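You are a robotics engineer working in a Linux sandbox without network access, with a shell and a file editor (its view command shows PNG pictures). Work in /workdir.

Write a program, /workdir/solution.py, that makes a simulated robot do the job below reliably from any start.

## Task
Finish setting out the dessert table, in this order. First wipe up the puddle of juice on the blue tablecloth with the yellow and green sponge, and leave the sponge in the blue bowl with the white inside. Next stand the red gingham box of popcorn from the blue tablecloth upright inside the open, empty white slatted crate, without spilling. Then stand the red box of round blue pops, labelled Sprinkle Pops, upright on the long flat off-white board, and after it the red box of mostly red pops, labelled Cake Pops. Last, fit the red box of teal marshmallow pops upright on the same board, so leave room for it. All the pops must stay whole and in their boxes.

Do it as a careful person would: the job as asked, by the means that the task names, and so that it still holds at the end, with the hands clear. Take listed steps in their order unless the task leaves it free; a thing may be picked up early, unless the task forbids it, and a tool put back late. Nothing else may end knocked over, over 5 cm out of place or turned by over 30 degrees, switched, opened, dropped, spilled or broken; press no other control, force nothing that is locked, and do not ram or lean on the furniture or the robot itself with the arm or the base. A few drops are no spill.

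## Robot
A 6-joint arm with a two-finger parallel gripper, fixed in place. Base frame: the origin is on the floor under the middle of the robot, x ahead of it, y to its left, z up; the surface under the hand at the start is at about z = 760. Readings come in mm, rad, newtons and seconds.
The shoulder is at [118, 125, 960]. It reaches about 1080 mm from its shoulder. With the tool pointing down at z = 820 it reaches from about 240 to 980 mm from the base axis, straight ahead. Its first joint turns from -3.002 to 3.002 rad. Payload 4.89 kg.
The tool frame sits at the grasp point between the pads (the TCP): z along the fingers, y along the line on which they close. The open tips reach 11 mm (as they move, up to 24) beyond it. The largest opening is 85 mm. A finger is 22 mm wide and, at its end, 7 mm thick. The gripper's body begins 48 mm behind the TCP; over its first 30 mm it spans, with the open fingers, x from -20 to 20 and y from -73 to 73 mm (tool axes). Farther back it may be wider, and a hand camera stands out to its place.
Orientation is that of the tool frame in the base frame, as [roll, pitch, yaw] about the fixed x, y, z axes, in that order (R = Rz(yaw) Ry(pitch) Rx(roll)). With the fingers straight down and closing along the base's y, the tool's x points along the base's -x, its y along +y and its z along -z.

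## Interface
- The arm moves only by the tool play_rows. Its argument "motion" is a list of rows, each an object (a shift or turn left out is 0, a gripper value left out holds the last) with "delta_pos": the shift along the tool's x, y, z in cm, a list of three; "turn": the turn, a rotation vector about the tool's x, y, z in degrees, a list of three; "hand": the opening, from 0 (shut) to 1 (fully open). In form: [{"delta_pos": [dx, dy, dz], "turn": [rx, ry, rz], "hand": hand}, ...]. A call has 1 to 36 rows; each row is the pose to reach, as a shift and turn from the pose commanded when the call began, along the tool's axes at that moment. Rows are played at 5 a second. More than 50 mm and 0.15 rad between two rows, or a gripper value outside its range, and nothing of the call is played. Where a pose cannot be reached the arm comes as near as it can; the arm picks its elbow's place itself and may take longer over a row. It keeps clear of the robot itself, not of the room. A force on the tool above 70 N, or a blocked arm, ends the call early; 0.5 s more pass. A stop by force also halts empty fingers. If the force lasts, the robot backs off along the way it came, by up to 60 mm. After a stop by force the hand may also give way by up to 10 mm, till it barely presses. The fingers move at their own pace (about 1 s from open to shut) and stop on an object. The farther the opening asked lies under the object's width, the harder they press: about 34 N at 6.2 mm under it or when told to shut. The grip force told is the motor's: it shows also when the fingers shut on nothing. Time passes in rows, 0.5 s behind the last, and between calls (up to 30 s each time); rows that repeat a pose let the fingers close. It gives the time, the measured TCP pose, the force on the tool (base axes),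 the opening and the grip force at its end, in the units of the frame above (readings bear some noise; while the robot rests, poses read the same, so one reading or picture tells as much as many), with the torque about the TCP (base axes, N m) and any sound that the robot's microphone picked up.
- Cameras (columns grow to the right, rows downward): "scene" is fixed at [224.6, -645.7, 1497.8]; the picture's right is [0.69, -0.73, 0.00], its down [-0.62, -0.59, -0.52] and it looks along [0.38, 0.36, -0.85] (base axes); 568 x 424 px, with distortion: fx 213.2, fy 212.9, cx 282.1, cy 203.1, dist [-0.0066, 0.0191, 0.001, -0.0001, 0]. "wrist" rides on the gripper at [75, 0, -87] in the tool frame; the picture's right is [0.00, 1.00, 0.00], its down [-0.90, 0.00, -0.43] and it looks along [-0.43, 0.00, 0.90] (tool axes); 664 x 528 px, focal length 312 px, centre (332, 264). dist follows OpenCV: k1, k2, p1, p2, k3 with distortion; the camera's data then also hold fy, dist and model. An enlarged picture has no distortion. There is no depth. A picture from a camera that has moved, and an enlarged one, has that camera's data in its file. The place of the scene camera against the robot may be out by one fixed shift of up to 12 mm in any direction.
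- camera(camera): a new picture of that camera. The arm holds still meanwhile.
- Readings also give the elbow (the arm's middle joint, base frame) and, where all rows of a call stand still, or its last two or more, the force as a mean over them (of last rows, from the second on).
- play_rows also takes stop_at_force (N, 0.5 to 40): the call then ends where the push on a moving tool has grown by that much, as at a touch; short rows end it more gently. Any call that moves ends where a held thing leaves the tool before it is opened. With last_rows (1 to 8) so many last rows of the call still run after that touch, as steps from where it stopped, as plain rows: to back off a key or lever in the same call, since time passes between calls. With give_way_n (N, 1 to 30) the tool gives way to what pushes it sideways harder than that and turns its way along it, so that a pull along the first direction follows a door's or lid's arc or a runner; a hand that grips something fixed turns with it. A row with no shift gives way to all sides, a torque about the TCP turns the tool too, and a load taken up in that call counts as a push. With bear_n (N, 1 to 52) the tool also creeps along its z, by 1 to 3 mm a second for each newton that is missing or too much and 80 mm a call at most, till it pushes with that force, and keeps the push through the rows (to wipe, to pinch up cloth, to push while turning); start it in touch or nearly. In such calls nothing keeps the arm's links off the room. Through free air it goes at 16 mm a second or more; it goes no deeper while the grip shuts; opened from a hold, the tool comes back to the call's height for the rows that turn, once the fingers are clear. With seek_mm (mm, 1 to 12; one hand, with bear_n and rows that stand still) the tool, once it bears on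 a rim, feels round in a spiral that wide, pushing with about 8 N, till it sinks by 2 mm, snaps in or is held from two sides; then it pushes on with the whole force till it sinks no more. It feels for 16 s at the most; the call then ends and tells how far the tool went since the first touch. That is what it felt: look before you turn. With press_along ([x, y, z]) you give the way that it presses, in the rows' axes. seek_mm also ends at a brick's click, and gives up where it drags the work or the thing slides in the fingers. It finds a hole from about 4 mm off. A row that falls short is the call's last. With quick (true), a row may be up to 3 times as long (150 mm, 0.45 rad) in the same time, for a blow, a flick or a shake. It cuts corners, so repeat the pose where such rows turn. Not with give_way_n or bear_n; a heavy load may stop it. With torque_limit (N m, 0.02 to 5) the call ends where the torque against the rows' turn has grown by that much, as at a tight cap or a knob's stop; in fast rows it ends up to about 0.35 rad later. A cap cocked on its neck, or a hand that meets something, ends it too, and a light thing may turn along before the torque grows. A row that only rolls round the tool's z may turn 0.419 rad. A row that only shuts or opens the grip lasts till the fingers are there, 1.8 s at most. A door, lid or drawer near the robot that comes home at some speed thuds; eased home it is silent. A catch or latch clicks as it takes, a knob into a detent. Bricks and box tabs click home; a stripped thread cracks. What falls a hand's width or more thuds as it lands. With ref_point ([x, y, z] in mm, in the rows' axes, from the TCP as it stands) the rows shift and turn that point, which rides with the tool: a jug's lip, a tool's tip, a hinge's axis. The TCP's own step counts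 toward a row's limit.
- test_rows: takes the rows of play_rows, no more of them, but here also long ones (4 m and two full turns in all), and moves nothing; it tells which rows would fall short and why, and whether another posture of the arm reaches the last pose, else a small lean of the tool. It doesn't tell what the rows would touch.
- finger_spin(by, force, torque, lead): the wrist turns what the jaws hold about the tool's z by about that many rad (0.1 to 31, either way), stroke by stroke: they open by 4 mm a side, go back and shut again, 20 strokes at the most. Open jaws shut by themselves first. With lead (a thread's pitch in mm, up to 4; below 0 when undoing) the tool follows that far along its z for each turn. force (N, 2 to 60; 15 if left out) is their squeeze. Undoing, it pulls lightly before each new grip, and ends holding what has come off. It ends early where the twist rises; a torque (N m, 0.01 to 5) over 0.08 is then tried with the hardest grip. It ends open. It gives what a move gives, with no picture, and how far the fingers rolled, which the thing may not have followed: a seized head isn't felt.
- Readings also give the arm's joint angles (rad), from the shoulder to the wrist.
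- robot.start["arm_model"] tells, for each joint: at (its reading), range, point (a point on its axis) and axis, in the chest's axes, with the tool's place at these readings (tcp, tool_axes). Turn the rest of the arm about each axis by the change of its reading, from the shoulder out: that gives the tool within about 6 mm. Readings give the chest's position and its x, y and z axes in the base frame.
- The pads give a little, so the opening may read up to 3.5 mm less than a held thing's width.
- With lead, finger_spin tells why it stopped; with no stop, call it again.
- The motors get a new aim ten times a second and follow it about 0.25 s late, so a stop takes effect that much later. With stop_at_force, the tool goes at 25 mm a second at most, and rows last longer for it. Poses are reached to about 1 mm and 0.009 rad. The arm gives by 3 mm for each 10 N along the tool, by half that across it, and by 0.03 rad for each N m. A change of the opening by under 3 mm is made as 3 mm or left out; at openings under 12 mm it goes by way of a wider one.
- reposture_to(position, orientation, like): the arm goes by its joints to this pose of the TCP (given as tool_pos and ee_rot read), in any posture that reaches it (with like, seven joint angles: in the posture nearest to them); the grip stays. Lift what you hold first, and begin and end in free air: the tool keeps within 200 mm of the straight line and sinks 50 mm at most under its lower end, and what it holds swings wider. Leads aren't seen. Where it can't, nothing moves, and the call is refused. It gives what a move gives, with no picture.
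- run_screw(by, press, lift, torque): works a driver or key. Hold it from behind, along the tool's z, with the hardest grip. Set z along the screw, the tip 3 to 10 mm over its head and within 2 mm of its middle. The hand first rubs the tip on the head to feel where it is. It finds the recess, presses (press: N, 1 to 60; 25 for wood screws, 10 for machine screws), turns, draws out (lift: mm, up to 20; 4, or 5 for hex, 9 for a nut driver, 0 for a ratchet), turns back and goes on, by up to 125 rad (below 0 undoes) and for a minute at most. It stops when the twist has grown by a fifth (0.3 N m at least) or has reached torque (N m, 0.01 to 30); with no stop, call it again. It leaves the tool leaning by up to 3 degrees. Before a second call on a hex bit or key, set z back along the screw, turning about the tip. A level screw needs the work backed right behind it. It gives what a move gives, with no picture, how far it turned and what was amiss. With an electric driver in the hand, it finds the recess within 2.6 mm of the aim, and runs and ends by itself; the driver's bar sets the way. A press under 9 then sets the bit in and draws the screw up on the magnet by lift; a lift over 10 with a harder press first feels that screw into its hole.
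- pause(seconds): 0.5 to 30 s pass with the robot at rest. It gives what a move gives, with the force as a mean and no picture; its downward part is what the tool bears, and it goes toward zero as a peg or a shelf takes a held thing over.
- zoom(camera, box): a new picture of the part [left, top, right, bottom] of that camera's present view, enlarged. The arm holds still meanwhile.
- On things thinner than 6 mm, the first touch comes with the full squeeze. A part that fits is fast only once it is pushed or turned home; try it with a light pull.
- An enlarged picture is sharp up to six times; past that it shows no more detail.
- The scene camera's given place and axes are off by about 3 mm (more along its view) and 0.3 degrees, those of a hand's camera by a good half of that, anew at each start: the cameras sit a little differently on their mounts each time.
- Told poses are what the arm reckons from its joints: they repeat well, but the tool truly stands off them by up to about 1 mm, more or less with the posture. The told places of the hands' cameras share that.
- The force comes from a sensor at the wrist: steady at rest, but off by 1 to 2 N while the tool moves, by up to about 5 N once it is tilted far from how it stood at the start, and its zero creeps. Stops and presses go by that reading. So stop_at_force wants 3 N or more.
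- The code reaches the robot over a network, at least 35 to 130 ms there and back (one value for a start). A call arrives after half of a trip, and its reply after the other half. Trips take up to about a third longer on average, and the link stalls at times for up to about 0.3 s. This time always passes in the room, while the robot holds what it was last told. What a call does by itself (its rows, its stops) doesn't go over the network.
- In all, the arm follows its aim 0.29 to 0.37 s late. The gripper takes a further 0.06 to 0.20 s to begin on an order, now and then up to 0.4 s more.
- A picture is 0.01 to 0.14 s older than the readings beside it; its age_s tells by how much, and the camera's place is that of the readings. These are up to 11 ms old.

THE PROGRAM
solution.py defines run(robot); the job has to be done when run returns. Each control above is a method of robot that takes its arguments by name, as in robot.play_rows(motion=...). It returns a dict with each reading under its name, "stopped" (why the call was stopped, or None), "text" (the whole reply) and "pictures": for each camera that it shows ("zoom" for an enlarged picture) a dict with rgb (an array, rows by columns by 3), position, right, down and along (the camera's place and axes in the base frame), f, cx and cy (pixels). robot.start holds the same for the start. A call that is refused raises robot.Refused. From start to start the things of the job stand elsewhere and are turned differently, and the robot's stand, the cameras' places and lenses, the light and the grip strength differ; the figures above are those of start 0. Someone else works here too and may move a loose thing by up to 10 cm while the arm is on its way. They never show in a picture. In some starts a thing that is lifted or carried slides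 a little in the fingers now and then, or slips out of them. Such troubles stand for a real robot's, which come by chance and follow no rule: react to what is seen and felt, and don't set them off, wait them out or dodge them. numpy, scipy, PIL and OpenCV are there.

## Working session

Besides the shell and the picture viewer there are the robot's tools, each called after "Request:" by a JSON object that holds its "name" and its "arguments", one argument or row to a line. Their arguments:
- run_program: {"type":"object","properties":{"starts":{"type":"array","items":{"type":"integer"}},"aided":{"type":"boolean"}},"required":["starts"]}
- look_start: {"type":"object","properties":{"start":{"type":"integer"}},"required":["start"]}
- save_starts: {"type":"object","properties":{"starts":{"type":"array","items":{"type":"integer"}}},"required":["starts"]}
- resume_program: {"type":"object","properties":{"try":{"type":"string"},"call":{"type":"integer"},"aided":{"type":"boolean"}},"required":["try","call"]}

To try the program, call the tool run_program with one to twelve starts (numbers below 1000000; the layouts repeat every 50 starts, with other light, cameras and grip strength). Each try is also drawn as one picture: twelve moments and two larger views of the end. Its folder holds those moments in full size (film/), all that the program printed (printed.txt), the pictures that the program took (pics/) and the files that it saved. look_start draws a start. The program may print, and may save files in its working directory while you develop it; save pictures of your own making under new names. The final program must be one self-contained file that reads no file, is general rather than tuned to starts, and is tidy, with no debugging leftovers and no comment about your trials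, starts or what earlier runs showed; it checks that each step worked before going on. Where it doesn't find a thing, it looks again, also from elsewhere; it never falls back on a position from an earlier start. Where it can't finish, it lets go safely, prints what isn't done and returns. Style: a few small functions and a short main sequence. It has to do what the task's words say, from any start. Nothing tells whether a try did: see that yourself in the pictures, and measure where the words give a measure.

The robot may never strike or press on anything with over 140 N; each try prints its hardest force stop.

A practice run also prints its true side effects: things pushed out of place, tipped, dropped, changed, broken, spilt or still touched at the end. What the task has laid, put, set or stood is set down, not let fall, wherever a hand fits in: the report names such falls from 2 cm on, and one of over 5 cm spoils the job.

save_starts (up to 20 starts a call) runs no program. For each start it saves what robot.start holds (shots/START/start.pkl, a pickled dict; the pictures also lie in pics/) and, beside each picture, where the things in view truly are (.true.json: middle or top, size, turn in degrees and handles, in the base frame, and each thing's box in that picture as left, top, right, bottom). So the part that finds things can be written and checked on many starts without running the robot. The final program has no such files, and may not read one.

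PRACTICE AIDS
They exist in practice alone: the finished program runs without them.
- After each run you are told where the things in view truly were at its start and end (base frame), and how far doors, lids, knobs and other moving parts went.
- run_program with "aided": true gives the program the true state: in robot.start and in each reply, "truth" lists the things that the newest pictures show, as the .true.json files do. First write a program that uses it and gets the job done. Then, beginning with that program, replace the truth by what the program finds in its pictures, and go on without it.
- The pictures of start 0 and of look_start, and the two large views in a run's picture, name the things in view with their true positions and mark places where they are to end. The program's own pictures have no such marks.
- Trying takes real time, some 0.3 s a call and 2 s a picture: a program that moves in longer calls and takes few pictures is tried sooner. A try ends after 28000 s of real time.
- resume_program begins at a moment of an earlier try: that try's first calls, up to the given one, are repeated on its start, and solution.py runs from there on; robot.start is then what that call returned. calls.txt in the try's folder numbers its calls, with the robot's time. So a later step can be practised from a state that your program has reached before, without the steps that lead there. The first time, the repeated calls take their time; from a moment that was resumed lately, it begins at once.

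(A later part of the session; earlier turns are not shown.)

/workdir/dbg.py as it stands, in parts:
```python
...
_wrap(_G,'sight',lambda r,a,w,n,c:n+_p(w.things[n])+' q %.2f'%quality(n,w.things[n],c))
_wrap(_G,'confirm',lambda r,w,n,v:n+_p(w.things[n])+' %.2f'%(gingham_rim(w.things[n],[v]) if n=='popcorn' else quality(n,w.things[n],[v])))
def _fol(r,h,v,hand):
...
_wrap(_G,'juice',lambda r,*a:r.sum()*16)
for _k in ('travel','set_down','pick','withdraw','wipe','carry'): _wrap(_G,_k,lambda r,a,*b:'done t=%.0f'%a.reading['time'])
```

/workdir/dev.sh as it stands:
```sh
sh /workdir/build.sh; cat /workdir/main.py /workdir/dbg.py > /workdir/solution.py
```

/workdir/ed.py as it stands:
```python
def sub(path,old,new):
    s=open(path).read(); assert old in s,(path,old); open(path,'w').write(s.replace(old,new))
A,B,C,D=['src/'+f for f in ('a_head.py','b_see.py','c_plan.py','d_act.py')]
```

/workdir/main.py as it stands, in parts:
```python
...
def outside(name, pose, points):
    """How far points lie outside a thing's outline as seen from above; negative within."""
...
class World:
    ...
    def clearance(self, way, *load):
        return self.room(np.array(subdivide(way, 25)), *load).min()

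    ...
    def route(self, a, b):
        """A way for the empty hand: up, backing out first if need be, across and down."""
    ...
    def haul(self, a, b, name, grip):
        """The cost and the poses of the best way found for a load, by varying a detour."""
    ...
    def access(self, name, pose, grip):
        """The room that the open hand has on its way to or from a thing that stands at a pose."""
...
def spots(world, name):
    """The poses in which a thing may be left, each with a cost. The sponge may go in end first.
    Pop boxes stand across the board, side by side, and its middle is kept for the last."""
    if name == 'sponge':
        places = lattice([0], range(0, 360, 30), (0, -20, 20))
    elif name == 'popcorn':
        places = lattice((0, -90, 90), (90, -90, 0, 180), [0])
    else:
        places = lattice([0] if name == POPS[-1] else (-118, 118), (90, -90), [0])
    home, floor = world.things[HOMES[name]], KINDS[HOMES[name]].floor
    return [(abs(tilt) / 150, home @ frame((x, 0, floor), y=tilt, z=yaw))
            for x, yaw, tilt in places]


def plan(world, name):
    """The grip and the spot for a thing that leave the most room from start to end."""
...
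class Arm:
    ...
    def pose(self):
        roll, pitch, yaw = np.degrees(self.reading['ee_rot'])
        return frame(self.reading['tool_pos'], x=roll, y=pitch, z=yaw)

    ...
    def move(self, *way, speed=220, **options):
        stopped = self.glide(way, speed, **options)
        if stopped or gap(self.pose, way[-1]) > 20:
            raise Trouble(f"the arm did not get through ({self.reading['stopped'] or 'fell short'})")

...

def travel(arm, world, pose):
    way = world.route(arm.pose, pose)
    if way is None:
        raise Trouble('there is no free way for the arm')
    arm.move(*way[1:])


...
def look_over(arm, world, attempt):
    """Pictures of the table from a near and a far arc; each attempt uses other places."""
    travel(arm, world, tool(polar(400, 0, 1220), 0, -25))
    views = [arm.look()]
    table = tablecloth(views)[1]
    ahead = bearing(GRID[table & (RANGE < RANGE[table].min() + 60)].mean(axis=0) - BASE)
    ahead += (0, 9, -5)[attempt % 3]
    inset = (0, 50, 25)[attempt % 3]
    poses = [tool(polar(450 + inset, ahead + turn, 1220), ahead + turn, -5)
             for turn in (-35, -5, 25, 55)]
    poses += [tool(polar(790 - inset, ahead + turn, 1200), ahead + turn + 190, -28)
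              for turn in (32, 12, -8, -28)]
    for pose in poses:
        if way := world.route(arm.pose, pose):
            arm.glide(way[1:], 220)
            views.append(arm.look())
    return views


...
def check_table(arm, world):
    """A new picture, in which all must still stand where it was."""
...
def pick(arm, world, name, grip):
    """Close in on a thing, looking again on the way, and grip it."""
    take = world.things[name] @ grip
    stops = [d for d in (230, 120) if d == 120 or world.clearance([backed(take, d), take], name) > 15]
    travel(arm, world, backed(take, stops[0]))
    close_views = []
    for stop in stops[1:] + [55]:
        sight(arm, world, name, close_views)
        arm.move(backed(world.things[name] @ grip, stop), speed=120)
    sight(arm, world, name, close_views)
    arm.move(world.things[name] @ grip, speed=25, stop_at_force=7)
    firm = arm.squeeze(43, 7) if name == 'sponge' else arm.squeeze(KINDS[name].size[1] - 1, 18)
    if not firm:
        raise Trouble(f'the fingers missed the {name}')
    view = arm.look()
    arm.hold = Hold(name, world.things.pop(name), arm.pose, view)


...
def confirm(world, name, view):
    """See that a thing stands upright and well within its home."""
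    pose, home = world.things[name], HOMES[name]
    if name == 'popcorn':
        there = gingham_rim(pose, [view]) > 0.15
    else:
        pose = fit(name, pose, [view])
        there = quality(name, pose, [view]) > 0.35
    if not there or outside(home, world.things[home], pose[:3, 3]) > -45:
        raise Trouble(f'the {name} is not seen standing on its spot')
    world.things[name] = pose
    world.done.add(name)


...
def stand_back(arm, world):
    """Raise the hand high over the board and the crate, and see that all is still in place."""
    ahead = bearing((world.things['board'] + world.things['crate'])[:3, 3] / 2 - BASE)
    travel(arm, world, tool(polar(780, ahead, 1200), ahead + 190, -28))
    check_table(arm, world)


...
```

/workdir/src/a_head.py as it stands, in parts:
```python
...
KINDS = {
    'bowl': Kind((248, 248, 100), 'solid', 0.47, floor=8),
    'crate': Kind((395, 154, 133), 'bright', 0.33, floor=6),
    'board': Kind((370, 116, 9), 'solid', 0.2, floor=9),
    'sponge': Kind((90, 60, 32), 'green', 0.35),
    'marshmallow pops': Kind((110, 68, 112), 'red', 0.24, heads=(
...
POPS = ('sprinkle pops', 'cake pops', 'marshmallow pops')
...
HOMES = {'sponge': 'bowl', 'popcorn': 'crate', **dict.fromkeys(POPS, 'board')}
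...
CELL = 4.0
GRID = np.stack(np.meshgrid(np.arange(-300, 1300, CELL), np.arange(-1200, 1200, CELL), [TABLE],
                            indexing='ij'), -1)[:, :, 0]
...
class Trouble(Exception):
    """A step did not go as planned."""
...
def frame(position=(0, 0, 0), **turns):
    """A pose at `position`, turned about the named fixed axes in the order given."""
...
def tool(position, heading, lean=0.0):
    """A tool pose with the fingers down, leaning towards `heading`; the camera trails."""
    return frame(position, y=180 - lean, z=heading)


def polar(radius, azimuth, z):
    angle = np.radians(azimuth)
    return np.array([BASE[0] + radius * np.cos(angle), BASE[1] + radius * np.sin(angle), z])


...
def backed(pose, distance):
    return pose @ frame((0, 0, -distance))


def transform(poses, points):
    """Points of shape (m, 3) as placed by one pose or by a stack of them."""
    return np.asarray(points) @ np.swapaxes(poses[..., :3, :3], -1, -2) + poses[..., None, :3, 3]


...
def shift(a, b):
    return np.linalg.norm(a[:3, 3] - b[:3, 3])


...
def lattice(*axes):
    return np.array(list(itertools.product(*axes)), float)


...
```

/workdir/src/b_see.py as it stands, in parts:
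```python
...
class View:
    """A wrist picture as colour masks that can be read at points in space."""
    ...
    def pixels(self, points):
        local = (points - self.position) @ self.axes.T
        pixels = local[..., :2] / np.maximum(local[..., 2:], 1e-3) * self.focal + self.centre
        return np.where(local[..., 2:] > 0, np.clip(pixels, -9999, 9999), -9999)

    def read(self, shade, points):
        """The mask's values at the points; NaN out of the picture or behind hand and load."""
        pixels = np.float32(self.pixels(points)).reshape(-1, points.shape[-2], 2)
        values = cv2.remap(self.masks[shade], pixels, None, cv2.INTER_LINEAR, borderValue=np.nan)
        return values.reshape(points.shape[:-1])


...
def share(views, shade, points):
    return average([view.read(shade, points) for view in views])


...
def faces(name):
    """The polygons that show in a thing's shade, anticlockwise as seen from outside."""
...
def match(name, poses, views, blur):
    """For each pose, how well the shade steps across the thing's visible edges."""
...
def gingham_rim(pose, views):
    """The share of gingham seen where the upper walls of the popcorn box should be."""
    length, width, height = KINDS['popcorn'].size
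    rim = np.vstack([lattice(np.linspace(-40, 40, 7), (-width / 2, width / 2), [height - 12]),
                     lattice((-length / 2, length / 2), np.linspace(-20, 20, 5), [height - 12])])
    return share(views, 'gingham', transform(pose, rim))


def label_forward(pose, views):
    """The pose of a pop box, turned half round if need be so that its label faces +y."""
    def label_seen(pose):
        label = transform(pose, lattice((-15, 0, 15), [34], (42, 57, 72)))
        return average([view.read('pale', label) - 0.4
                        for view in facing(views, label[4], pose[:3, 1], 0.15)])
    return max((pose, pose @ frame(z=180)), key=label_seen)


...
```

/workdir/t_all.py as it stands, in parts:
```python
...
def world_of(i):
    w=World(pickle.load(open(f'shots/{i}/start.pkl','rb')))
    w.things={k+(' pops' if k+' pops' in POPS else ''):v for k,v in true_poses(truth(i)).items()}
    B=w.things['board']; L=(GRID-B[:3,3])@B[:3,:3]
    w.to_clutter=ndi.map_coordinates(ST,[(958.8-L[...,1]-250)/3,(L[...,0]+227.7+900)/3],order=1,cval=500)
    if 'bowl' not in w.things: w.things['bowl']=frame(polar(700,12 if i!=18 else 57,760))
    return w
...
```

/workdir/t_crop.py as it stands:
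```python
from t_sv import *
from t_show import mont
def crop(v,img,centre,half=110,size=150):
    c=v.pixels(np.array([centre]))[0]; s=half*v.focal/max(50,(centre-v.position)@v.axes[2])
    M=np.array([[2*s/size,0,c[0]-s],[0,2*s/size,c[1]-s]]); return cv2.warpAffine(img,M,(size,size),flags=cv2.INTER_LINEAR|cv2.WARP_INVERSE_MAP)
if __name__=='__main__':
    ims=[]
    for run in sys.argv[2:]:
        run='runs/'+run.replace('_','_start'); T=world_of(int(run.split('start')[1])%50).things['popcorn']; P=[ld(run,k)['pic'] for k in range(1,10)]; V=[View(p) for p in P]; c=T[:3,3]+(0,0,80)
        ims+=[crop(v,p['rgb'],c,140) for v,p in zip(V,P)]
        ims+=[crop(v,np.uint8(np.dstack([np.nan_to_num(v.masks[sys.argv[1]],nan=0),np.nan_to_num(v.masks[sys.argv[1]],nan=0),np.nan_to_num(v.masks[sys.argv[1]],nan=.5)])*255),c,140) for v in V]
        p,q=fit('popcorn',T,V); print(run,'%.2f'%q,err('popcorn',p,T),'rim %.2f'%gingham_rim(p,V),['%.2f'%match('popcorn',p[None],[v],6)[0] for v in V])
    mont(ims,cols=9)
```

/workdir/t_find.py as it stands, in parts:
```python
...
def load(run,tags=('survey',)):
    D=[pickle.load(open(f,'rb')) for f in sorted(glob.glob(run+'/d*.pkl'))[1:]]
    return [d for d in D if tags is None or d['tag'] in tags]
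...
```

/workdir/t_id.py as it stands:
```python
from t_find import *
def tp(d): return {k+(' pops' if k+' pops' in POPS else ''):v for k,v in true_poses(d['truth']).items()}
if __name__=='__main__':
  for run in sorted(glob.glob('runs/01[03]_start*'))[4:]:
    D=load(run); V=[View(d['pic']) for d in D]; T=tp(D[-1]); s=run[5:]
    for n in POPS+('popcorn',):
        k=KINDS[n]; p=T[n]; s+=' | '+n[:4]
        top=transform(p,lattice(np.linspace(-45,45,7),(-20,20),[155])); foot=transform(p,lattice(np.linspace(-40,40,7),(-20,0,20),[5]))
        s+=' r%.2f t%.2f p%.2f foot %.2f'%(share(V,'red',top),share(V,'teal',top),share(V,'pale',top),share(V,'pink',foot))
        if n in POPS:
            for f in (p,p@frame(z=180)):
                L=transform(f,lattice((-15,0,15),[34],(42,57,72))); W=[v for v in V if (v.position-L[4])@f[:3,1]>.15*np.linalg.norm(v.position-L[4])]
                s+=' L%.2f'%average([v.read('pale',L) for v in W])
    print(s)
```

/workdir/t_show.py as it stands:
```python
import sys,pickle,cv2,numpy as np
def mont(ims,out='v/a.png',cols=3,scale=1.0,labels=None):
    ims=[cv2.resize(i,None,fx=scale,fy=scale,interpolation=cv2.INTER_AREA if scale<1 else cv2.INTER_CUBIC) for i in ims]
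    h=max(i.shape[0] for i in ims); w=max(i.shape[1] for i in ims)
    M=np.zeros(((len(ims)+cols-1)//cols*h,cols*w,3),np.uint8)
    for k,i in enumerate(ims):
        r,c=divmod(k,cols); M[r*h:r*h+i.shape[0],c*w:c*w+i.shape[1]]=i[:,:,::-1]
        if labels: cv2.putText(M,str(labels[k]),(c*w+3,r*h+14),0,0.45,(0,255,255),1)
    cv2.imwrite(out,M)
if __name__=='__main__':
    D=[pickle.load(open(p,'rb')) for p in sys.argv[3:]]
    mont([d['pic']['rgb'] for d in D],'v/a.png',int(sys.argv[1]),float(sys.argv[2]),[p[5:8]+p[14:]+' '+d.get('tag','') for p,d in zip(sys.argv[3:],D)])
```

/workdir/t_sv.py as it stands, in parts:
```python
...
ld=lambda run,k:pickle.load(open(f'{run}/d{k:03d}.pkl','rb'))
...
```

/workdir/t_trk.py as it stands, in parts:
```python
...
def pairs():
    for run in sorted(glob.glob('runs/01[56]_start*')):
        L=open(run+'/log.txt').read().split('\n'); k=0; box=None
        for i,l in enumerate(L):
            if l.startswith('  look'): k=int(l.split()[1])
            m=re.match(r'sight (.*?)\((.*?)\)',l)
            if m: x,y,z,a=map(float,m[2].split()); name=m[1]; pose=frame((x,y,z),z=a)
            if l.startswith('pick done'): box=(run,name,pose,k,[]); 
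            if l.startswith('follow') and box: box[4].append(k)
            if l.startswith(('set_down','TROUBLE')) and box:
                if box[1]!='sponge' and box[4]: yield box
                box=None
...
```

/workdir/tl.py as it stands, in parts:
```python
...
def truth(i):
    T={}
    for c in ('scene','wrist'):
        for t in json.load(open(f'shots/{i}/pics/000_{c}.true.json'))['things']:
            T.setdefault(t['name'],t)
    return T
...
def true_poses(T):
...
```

```bash
cd /workdir; grep -h "^confirm popc" runs/01[5-8]*/log.txt runs/02*/log.txt | awk '{printf "%s ", $NF}'; echo; cat > t_o.py <<'EOF'
from t_crop import *
ims=[];lab=[]
for run in sorted(glob.glob('runs/02*_start*'))+['runs/018_start104']:
    try: L=open(run+'/log.txt').read().split('\n')
    except: continue
    for l in L:
        if l.startswith('  look'): k=int(l.split()[1])
        m=re.match(r'confirm popcorn\((.*?)\) (\S+)',l)
        if m:
            x=list(map(float,m[1].split())); T=frame(x[:3],z=x[3]); p=ld(run,k)['pic']; v=View(p); im=p['rgb'].copy()
            for f in faces('popcorn')[:1]: cv2.polylines(im,[np.int32(v.pixels(transform(T,f)))],True,(0,255,0),1)
            ims.append(crop(v,im,T[:3,3]+(0,0,130),110,190)); lab.append(run[-3:]+' '+m[2])
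mont(ims,cols=8,labels=lab)
EOF
python t_o.py
```

```text
0.50 0.19 0.71 0.48 0.91 0.44 0.35 0.44 0.37 0.31 0.34 0.71 0.21 0.66 0.43 0.45 0.33 0.29 0.38 0.51 0.25 0.31 0.51 0.30 0.30 0.36 0.79 0.29 0.27 
```

View /workdir/v/a.png

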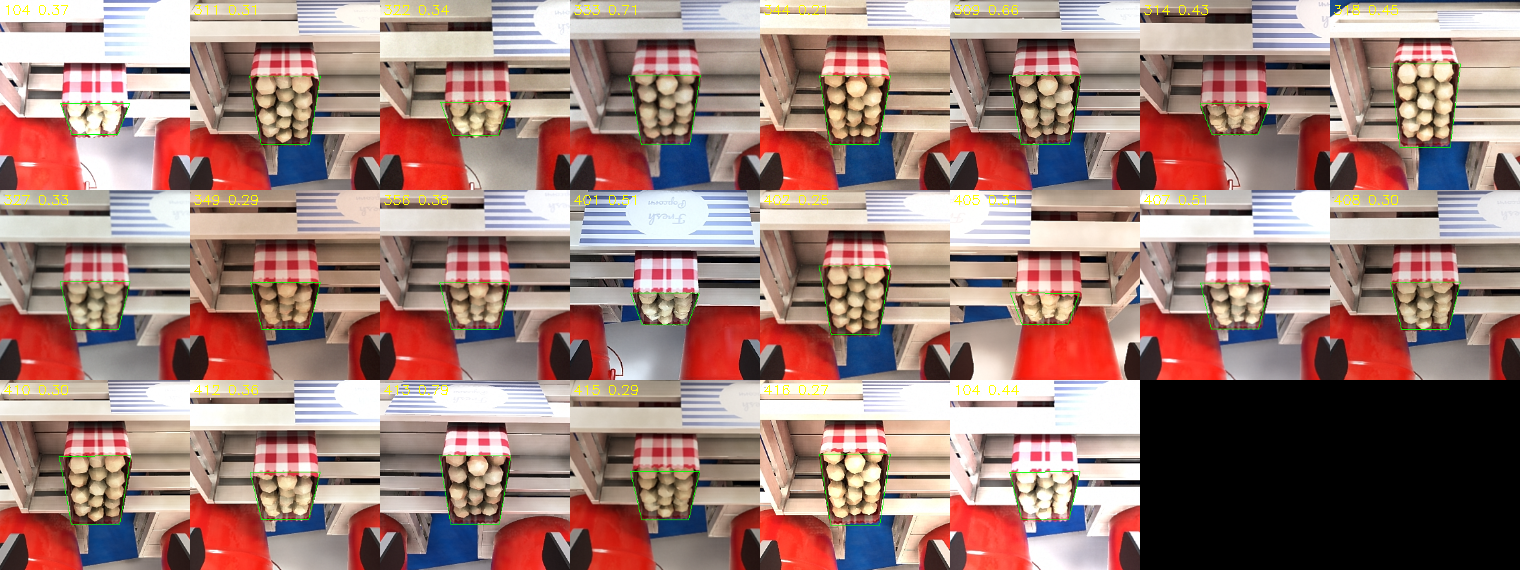

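```bash
cd /workdir; python - <<'EOF'
from ed import *
sub(B,'''def label_forward(''','''def gingham_end(pose, view):
    """The share of gingham seen high on the end of the popcorn box that faces the camera."""
    length, _, height = KINDS['popcorn'].size
    end = np.sign((view.position - pose[:3, 3]) @ pose[:3, 0]) * length / 2
    patch = lattice([end], np.linspace(-20, 20, 5), height - np.array([12, 22, 32]))
    return share([view], 'gingham', transform(pose, patch))


def label_forward(''')
sub(D,"there = gingham_rim(pose, [view]) > 0.15","there = gingham_end(pose, view) > 0.35")
sub(C,'''    return [(abs(tilt) / 150, home @ frame((x, 0, floor), y=tilt, z=yaw))
            for x, yaw, tilt in places]
''','''    return [(abs(tilt) / 150 + abs(x) / 200, home @ frame((x, 0, floor), y=tilt, z=yaw))
            for x, yaw, tilt in places]
''')
sub(D,'''def travel(arm, world, pose):
    way = world.route(arm.pose, pose)
    if way is None:
        raise Trouble('there is no free way for the arm')
    arm.move(*way[1:])
''','''def way_to(arm, world, pose):
    way = world.route(arm.pose, pose)
    if way is None:
        raise Trouble('there is no free way for the arm')
    return way[1:]
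''')
sub(D,"travel(arm, world, tool(polar(400, 0, 1220), 0, -25))","arm.move(*way_to(arm, world, tool(polar(400, 0, 1220), 0, -25)))")
sub(D,"travel(arm, world, tool(polar(780, ahead, 1200), ahead + 190, -28))","arm.move(*way_to(arm, world, tool(polar(780, ahead, 1200), ahead + 190, -28)))")
sub(D,'''    travel(arm, world, backed(take, stops[0]))
''','''    *across, entry = way_to(arm, world, backed(take, stops[0]))
    arm.move(*across)
    check_table(arm, world)
    arm.move(entry)
''')
sub('dbg.py',"gingham_rim(w.things[n],[v])","gingham_end(w.things[n],v)")
sub('dbg.py',"('travel','set_down'","('set_down'")
EOF
sh dev.sh; cat > t_o.py <<'EOF'
from t_crop import *
s=''
for run in sorted(glob.glob('runs/02*_start*'))+sorted(glob.glob('runs/01[568]_start*')):
    try: L=open(run+'/log.txt').read().split('\n')
    except: continue
    for l in L:
        if l.startswith('  look'): k=int(l.split()[1])
        m=re.match(r'confirm popcorn\((.*?)\) (\S+)',l)
        if m:
            x=list(map(float,m[1].split())); T=frame(x[:3],z=x[3]); v=View(ld(run,k)['pic']); s+=' %.2f/%.2f'%(gingham_end(T,v),gingham_end(T@frame((0,70,0)),v))
print(s)
EOF
python t_o.py
```

```text
 0.65/0.63 1.00/0.00 0.95/0.21 0.93/0.00 0.93/0.12 0.93/0.00 0.99/0.49 1.00/0.47 0.85/0.53 1.00/0.00 0.81/0.38 0.73/0.01 1.00/0.15 0.96/0.10 0.74/0.79 0.81/0.66 1.00/0.11 0.89/0.48 0.65/0.07 1.00/0.00 0.85/0.00 0.58/0.09 0.60/0.21 0.80/0.00 0.87/0.23 0.60/0.00 0.60/0.00 0.75/0.25 0.60/0.62
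```

```bash
cd /workdir; cat > t_disp.py <<'EOF'
from t_all import *
from t_wipe import puddle_of
def outline(n,p):
    l,w,_=KINDS[n].size
    if n=='bowl': a=np.linspace(0,6.28,24); return transform(p,np.c_[124*np.cos(a),124*np.sin(a),0*a])
    return transform(p,lattice(np.linspace(-l/2,l/2,7),np.linspace(-w/2,w/2,4),[0]))
def case(seed):
    rng=np.random.default_rng(seed); i=int(rng.integers(50)); w=world_of(i); n=list(HOMES)[seed%5]
    for _ in range(200):
        a=rng.uniform(0,6.28); d=rng.uniform(40,100); p=frame((d*np.cos(a),d*np.sin(a),0))@w.things[n]@frame(z=rng.uniform(-15,15)); O=outline(n,p)
        cells=np.rint((O-GRID[0,0])[:,:2]/CELL).astype(int); edge=(O-w.things['board'][:3,3])@w.things['board'][:3,1]
        if min(outside(m,q,O).min() for m,q in w.things.items() if m!=n)>25 and w.to_clutter[tuple(cells.T)].min()>25 and edge.max()<680: break
    rel=transform(np.linalg.inv(w.things[n]),p[None,:3,3])[0]; w.things[n]=p
    return i,n,rel,w
if __name__=='__main__':
  for seed in range(int(sys.argv[1]),int(sys.argv[2])):
    i,m,rel,w=case(seed); s=''; worst=99; hi=0
    for n in HOMES:
        try: grip,spot=plan(w,n)
        except Trouble: s+=' FAIL '+n[:4]; w.things.pop(n); continue
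        c,way=w.haul(w.things[n]@grip,spot@grip,n,grip); cl=min(w.access(n,w.things[n],grip),w.clearance(way,n,grip)); 
        if cl<5: s+=' %s tight %.0f'%(n[:4],cl)
        if n in POPS and np.array(way)[:,2,3].max()-grip[2,3]-760>50: s+=' %s high'%n[:4]
        w.things[n]=spot
    if s: print(seed,i,m[:4],np.int32(rel[:2]),s,flush=True)
EOF
time (timeout 570 python t_disp.py 0 35 > o1.txt & timeout 570 python t_disp.py 35 70 > o2.txt; wait); cat o1.txt o2.txt
```

```text
2 41 spri [41 78]  FAIL spri
4 36 mars [-74  64]  FAIL popc cake high
8 35 cake [ 38 -45]  cake high
9 21 mars [ 11 -40]  FAIL spri cake tight 0
17 37 spri [-83   7]  spri tight 1
18 44 cake [ 41 -61]  cake high
19 29 mars [ 17 -53]  FAIL spri FAIL cake
43 25 cake [ 35 -20]  cake high
46 25 popc [ 39 -22]  spon tight 4
48 6 cake [-70  49]  FAIL cake
52 48 spri [-67  22]  FAIL spri
53 37 cake [ 79 -10]  cake high
54 15 mars [-30 -91]  FAIL spri
57 3 spri [-5 49]  FAIL spri
59 39 mars [-14 -44]  FAIL spri cake tight 4
real	9m30.011s
user	18m48.722s
sys	0m0.610s
```

```bash
cd /workdir; cat > t_chk.py <<'EOF'
from t_all import *
for run in sorted(glob.glob(sys.argv[1])):
    i=int(run.split('start')[1])%50; T=world_of(i).things; known=true_poses(truth(i))
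    try: things=pickle.load(open(sorted(glob.glob(run+'/w*.pkl'))[0],'rb'))[0]
    except: continue
    print(run[5:].replace('start',''),*['%s%.0f'%(n[:3],shift(p,T[n])) for n,p in things.items() if shift(p,T[n])>9 and (n!='bowl' or n in known)],end='; ')
EOF
python t_chk.py 'runs/02*_start*'; grep -l "no longer" runs/*/printed.txt | tr '\n' ' '
```

```text
020_104; 020_311; 020_322; 020_333; 020_344; 020_356; 021_309; 021_314; 021_318; 021_327; 021_349; 021_356; 022_401; 022_402; 022_405; 022_407; 022_408; 022_410; 022_412; 022_413; 022_415; 022_416; runs/018_start100/printed.txt runs/021_start314/printed.txt runs/021_start356/printed.txt 
```

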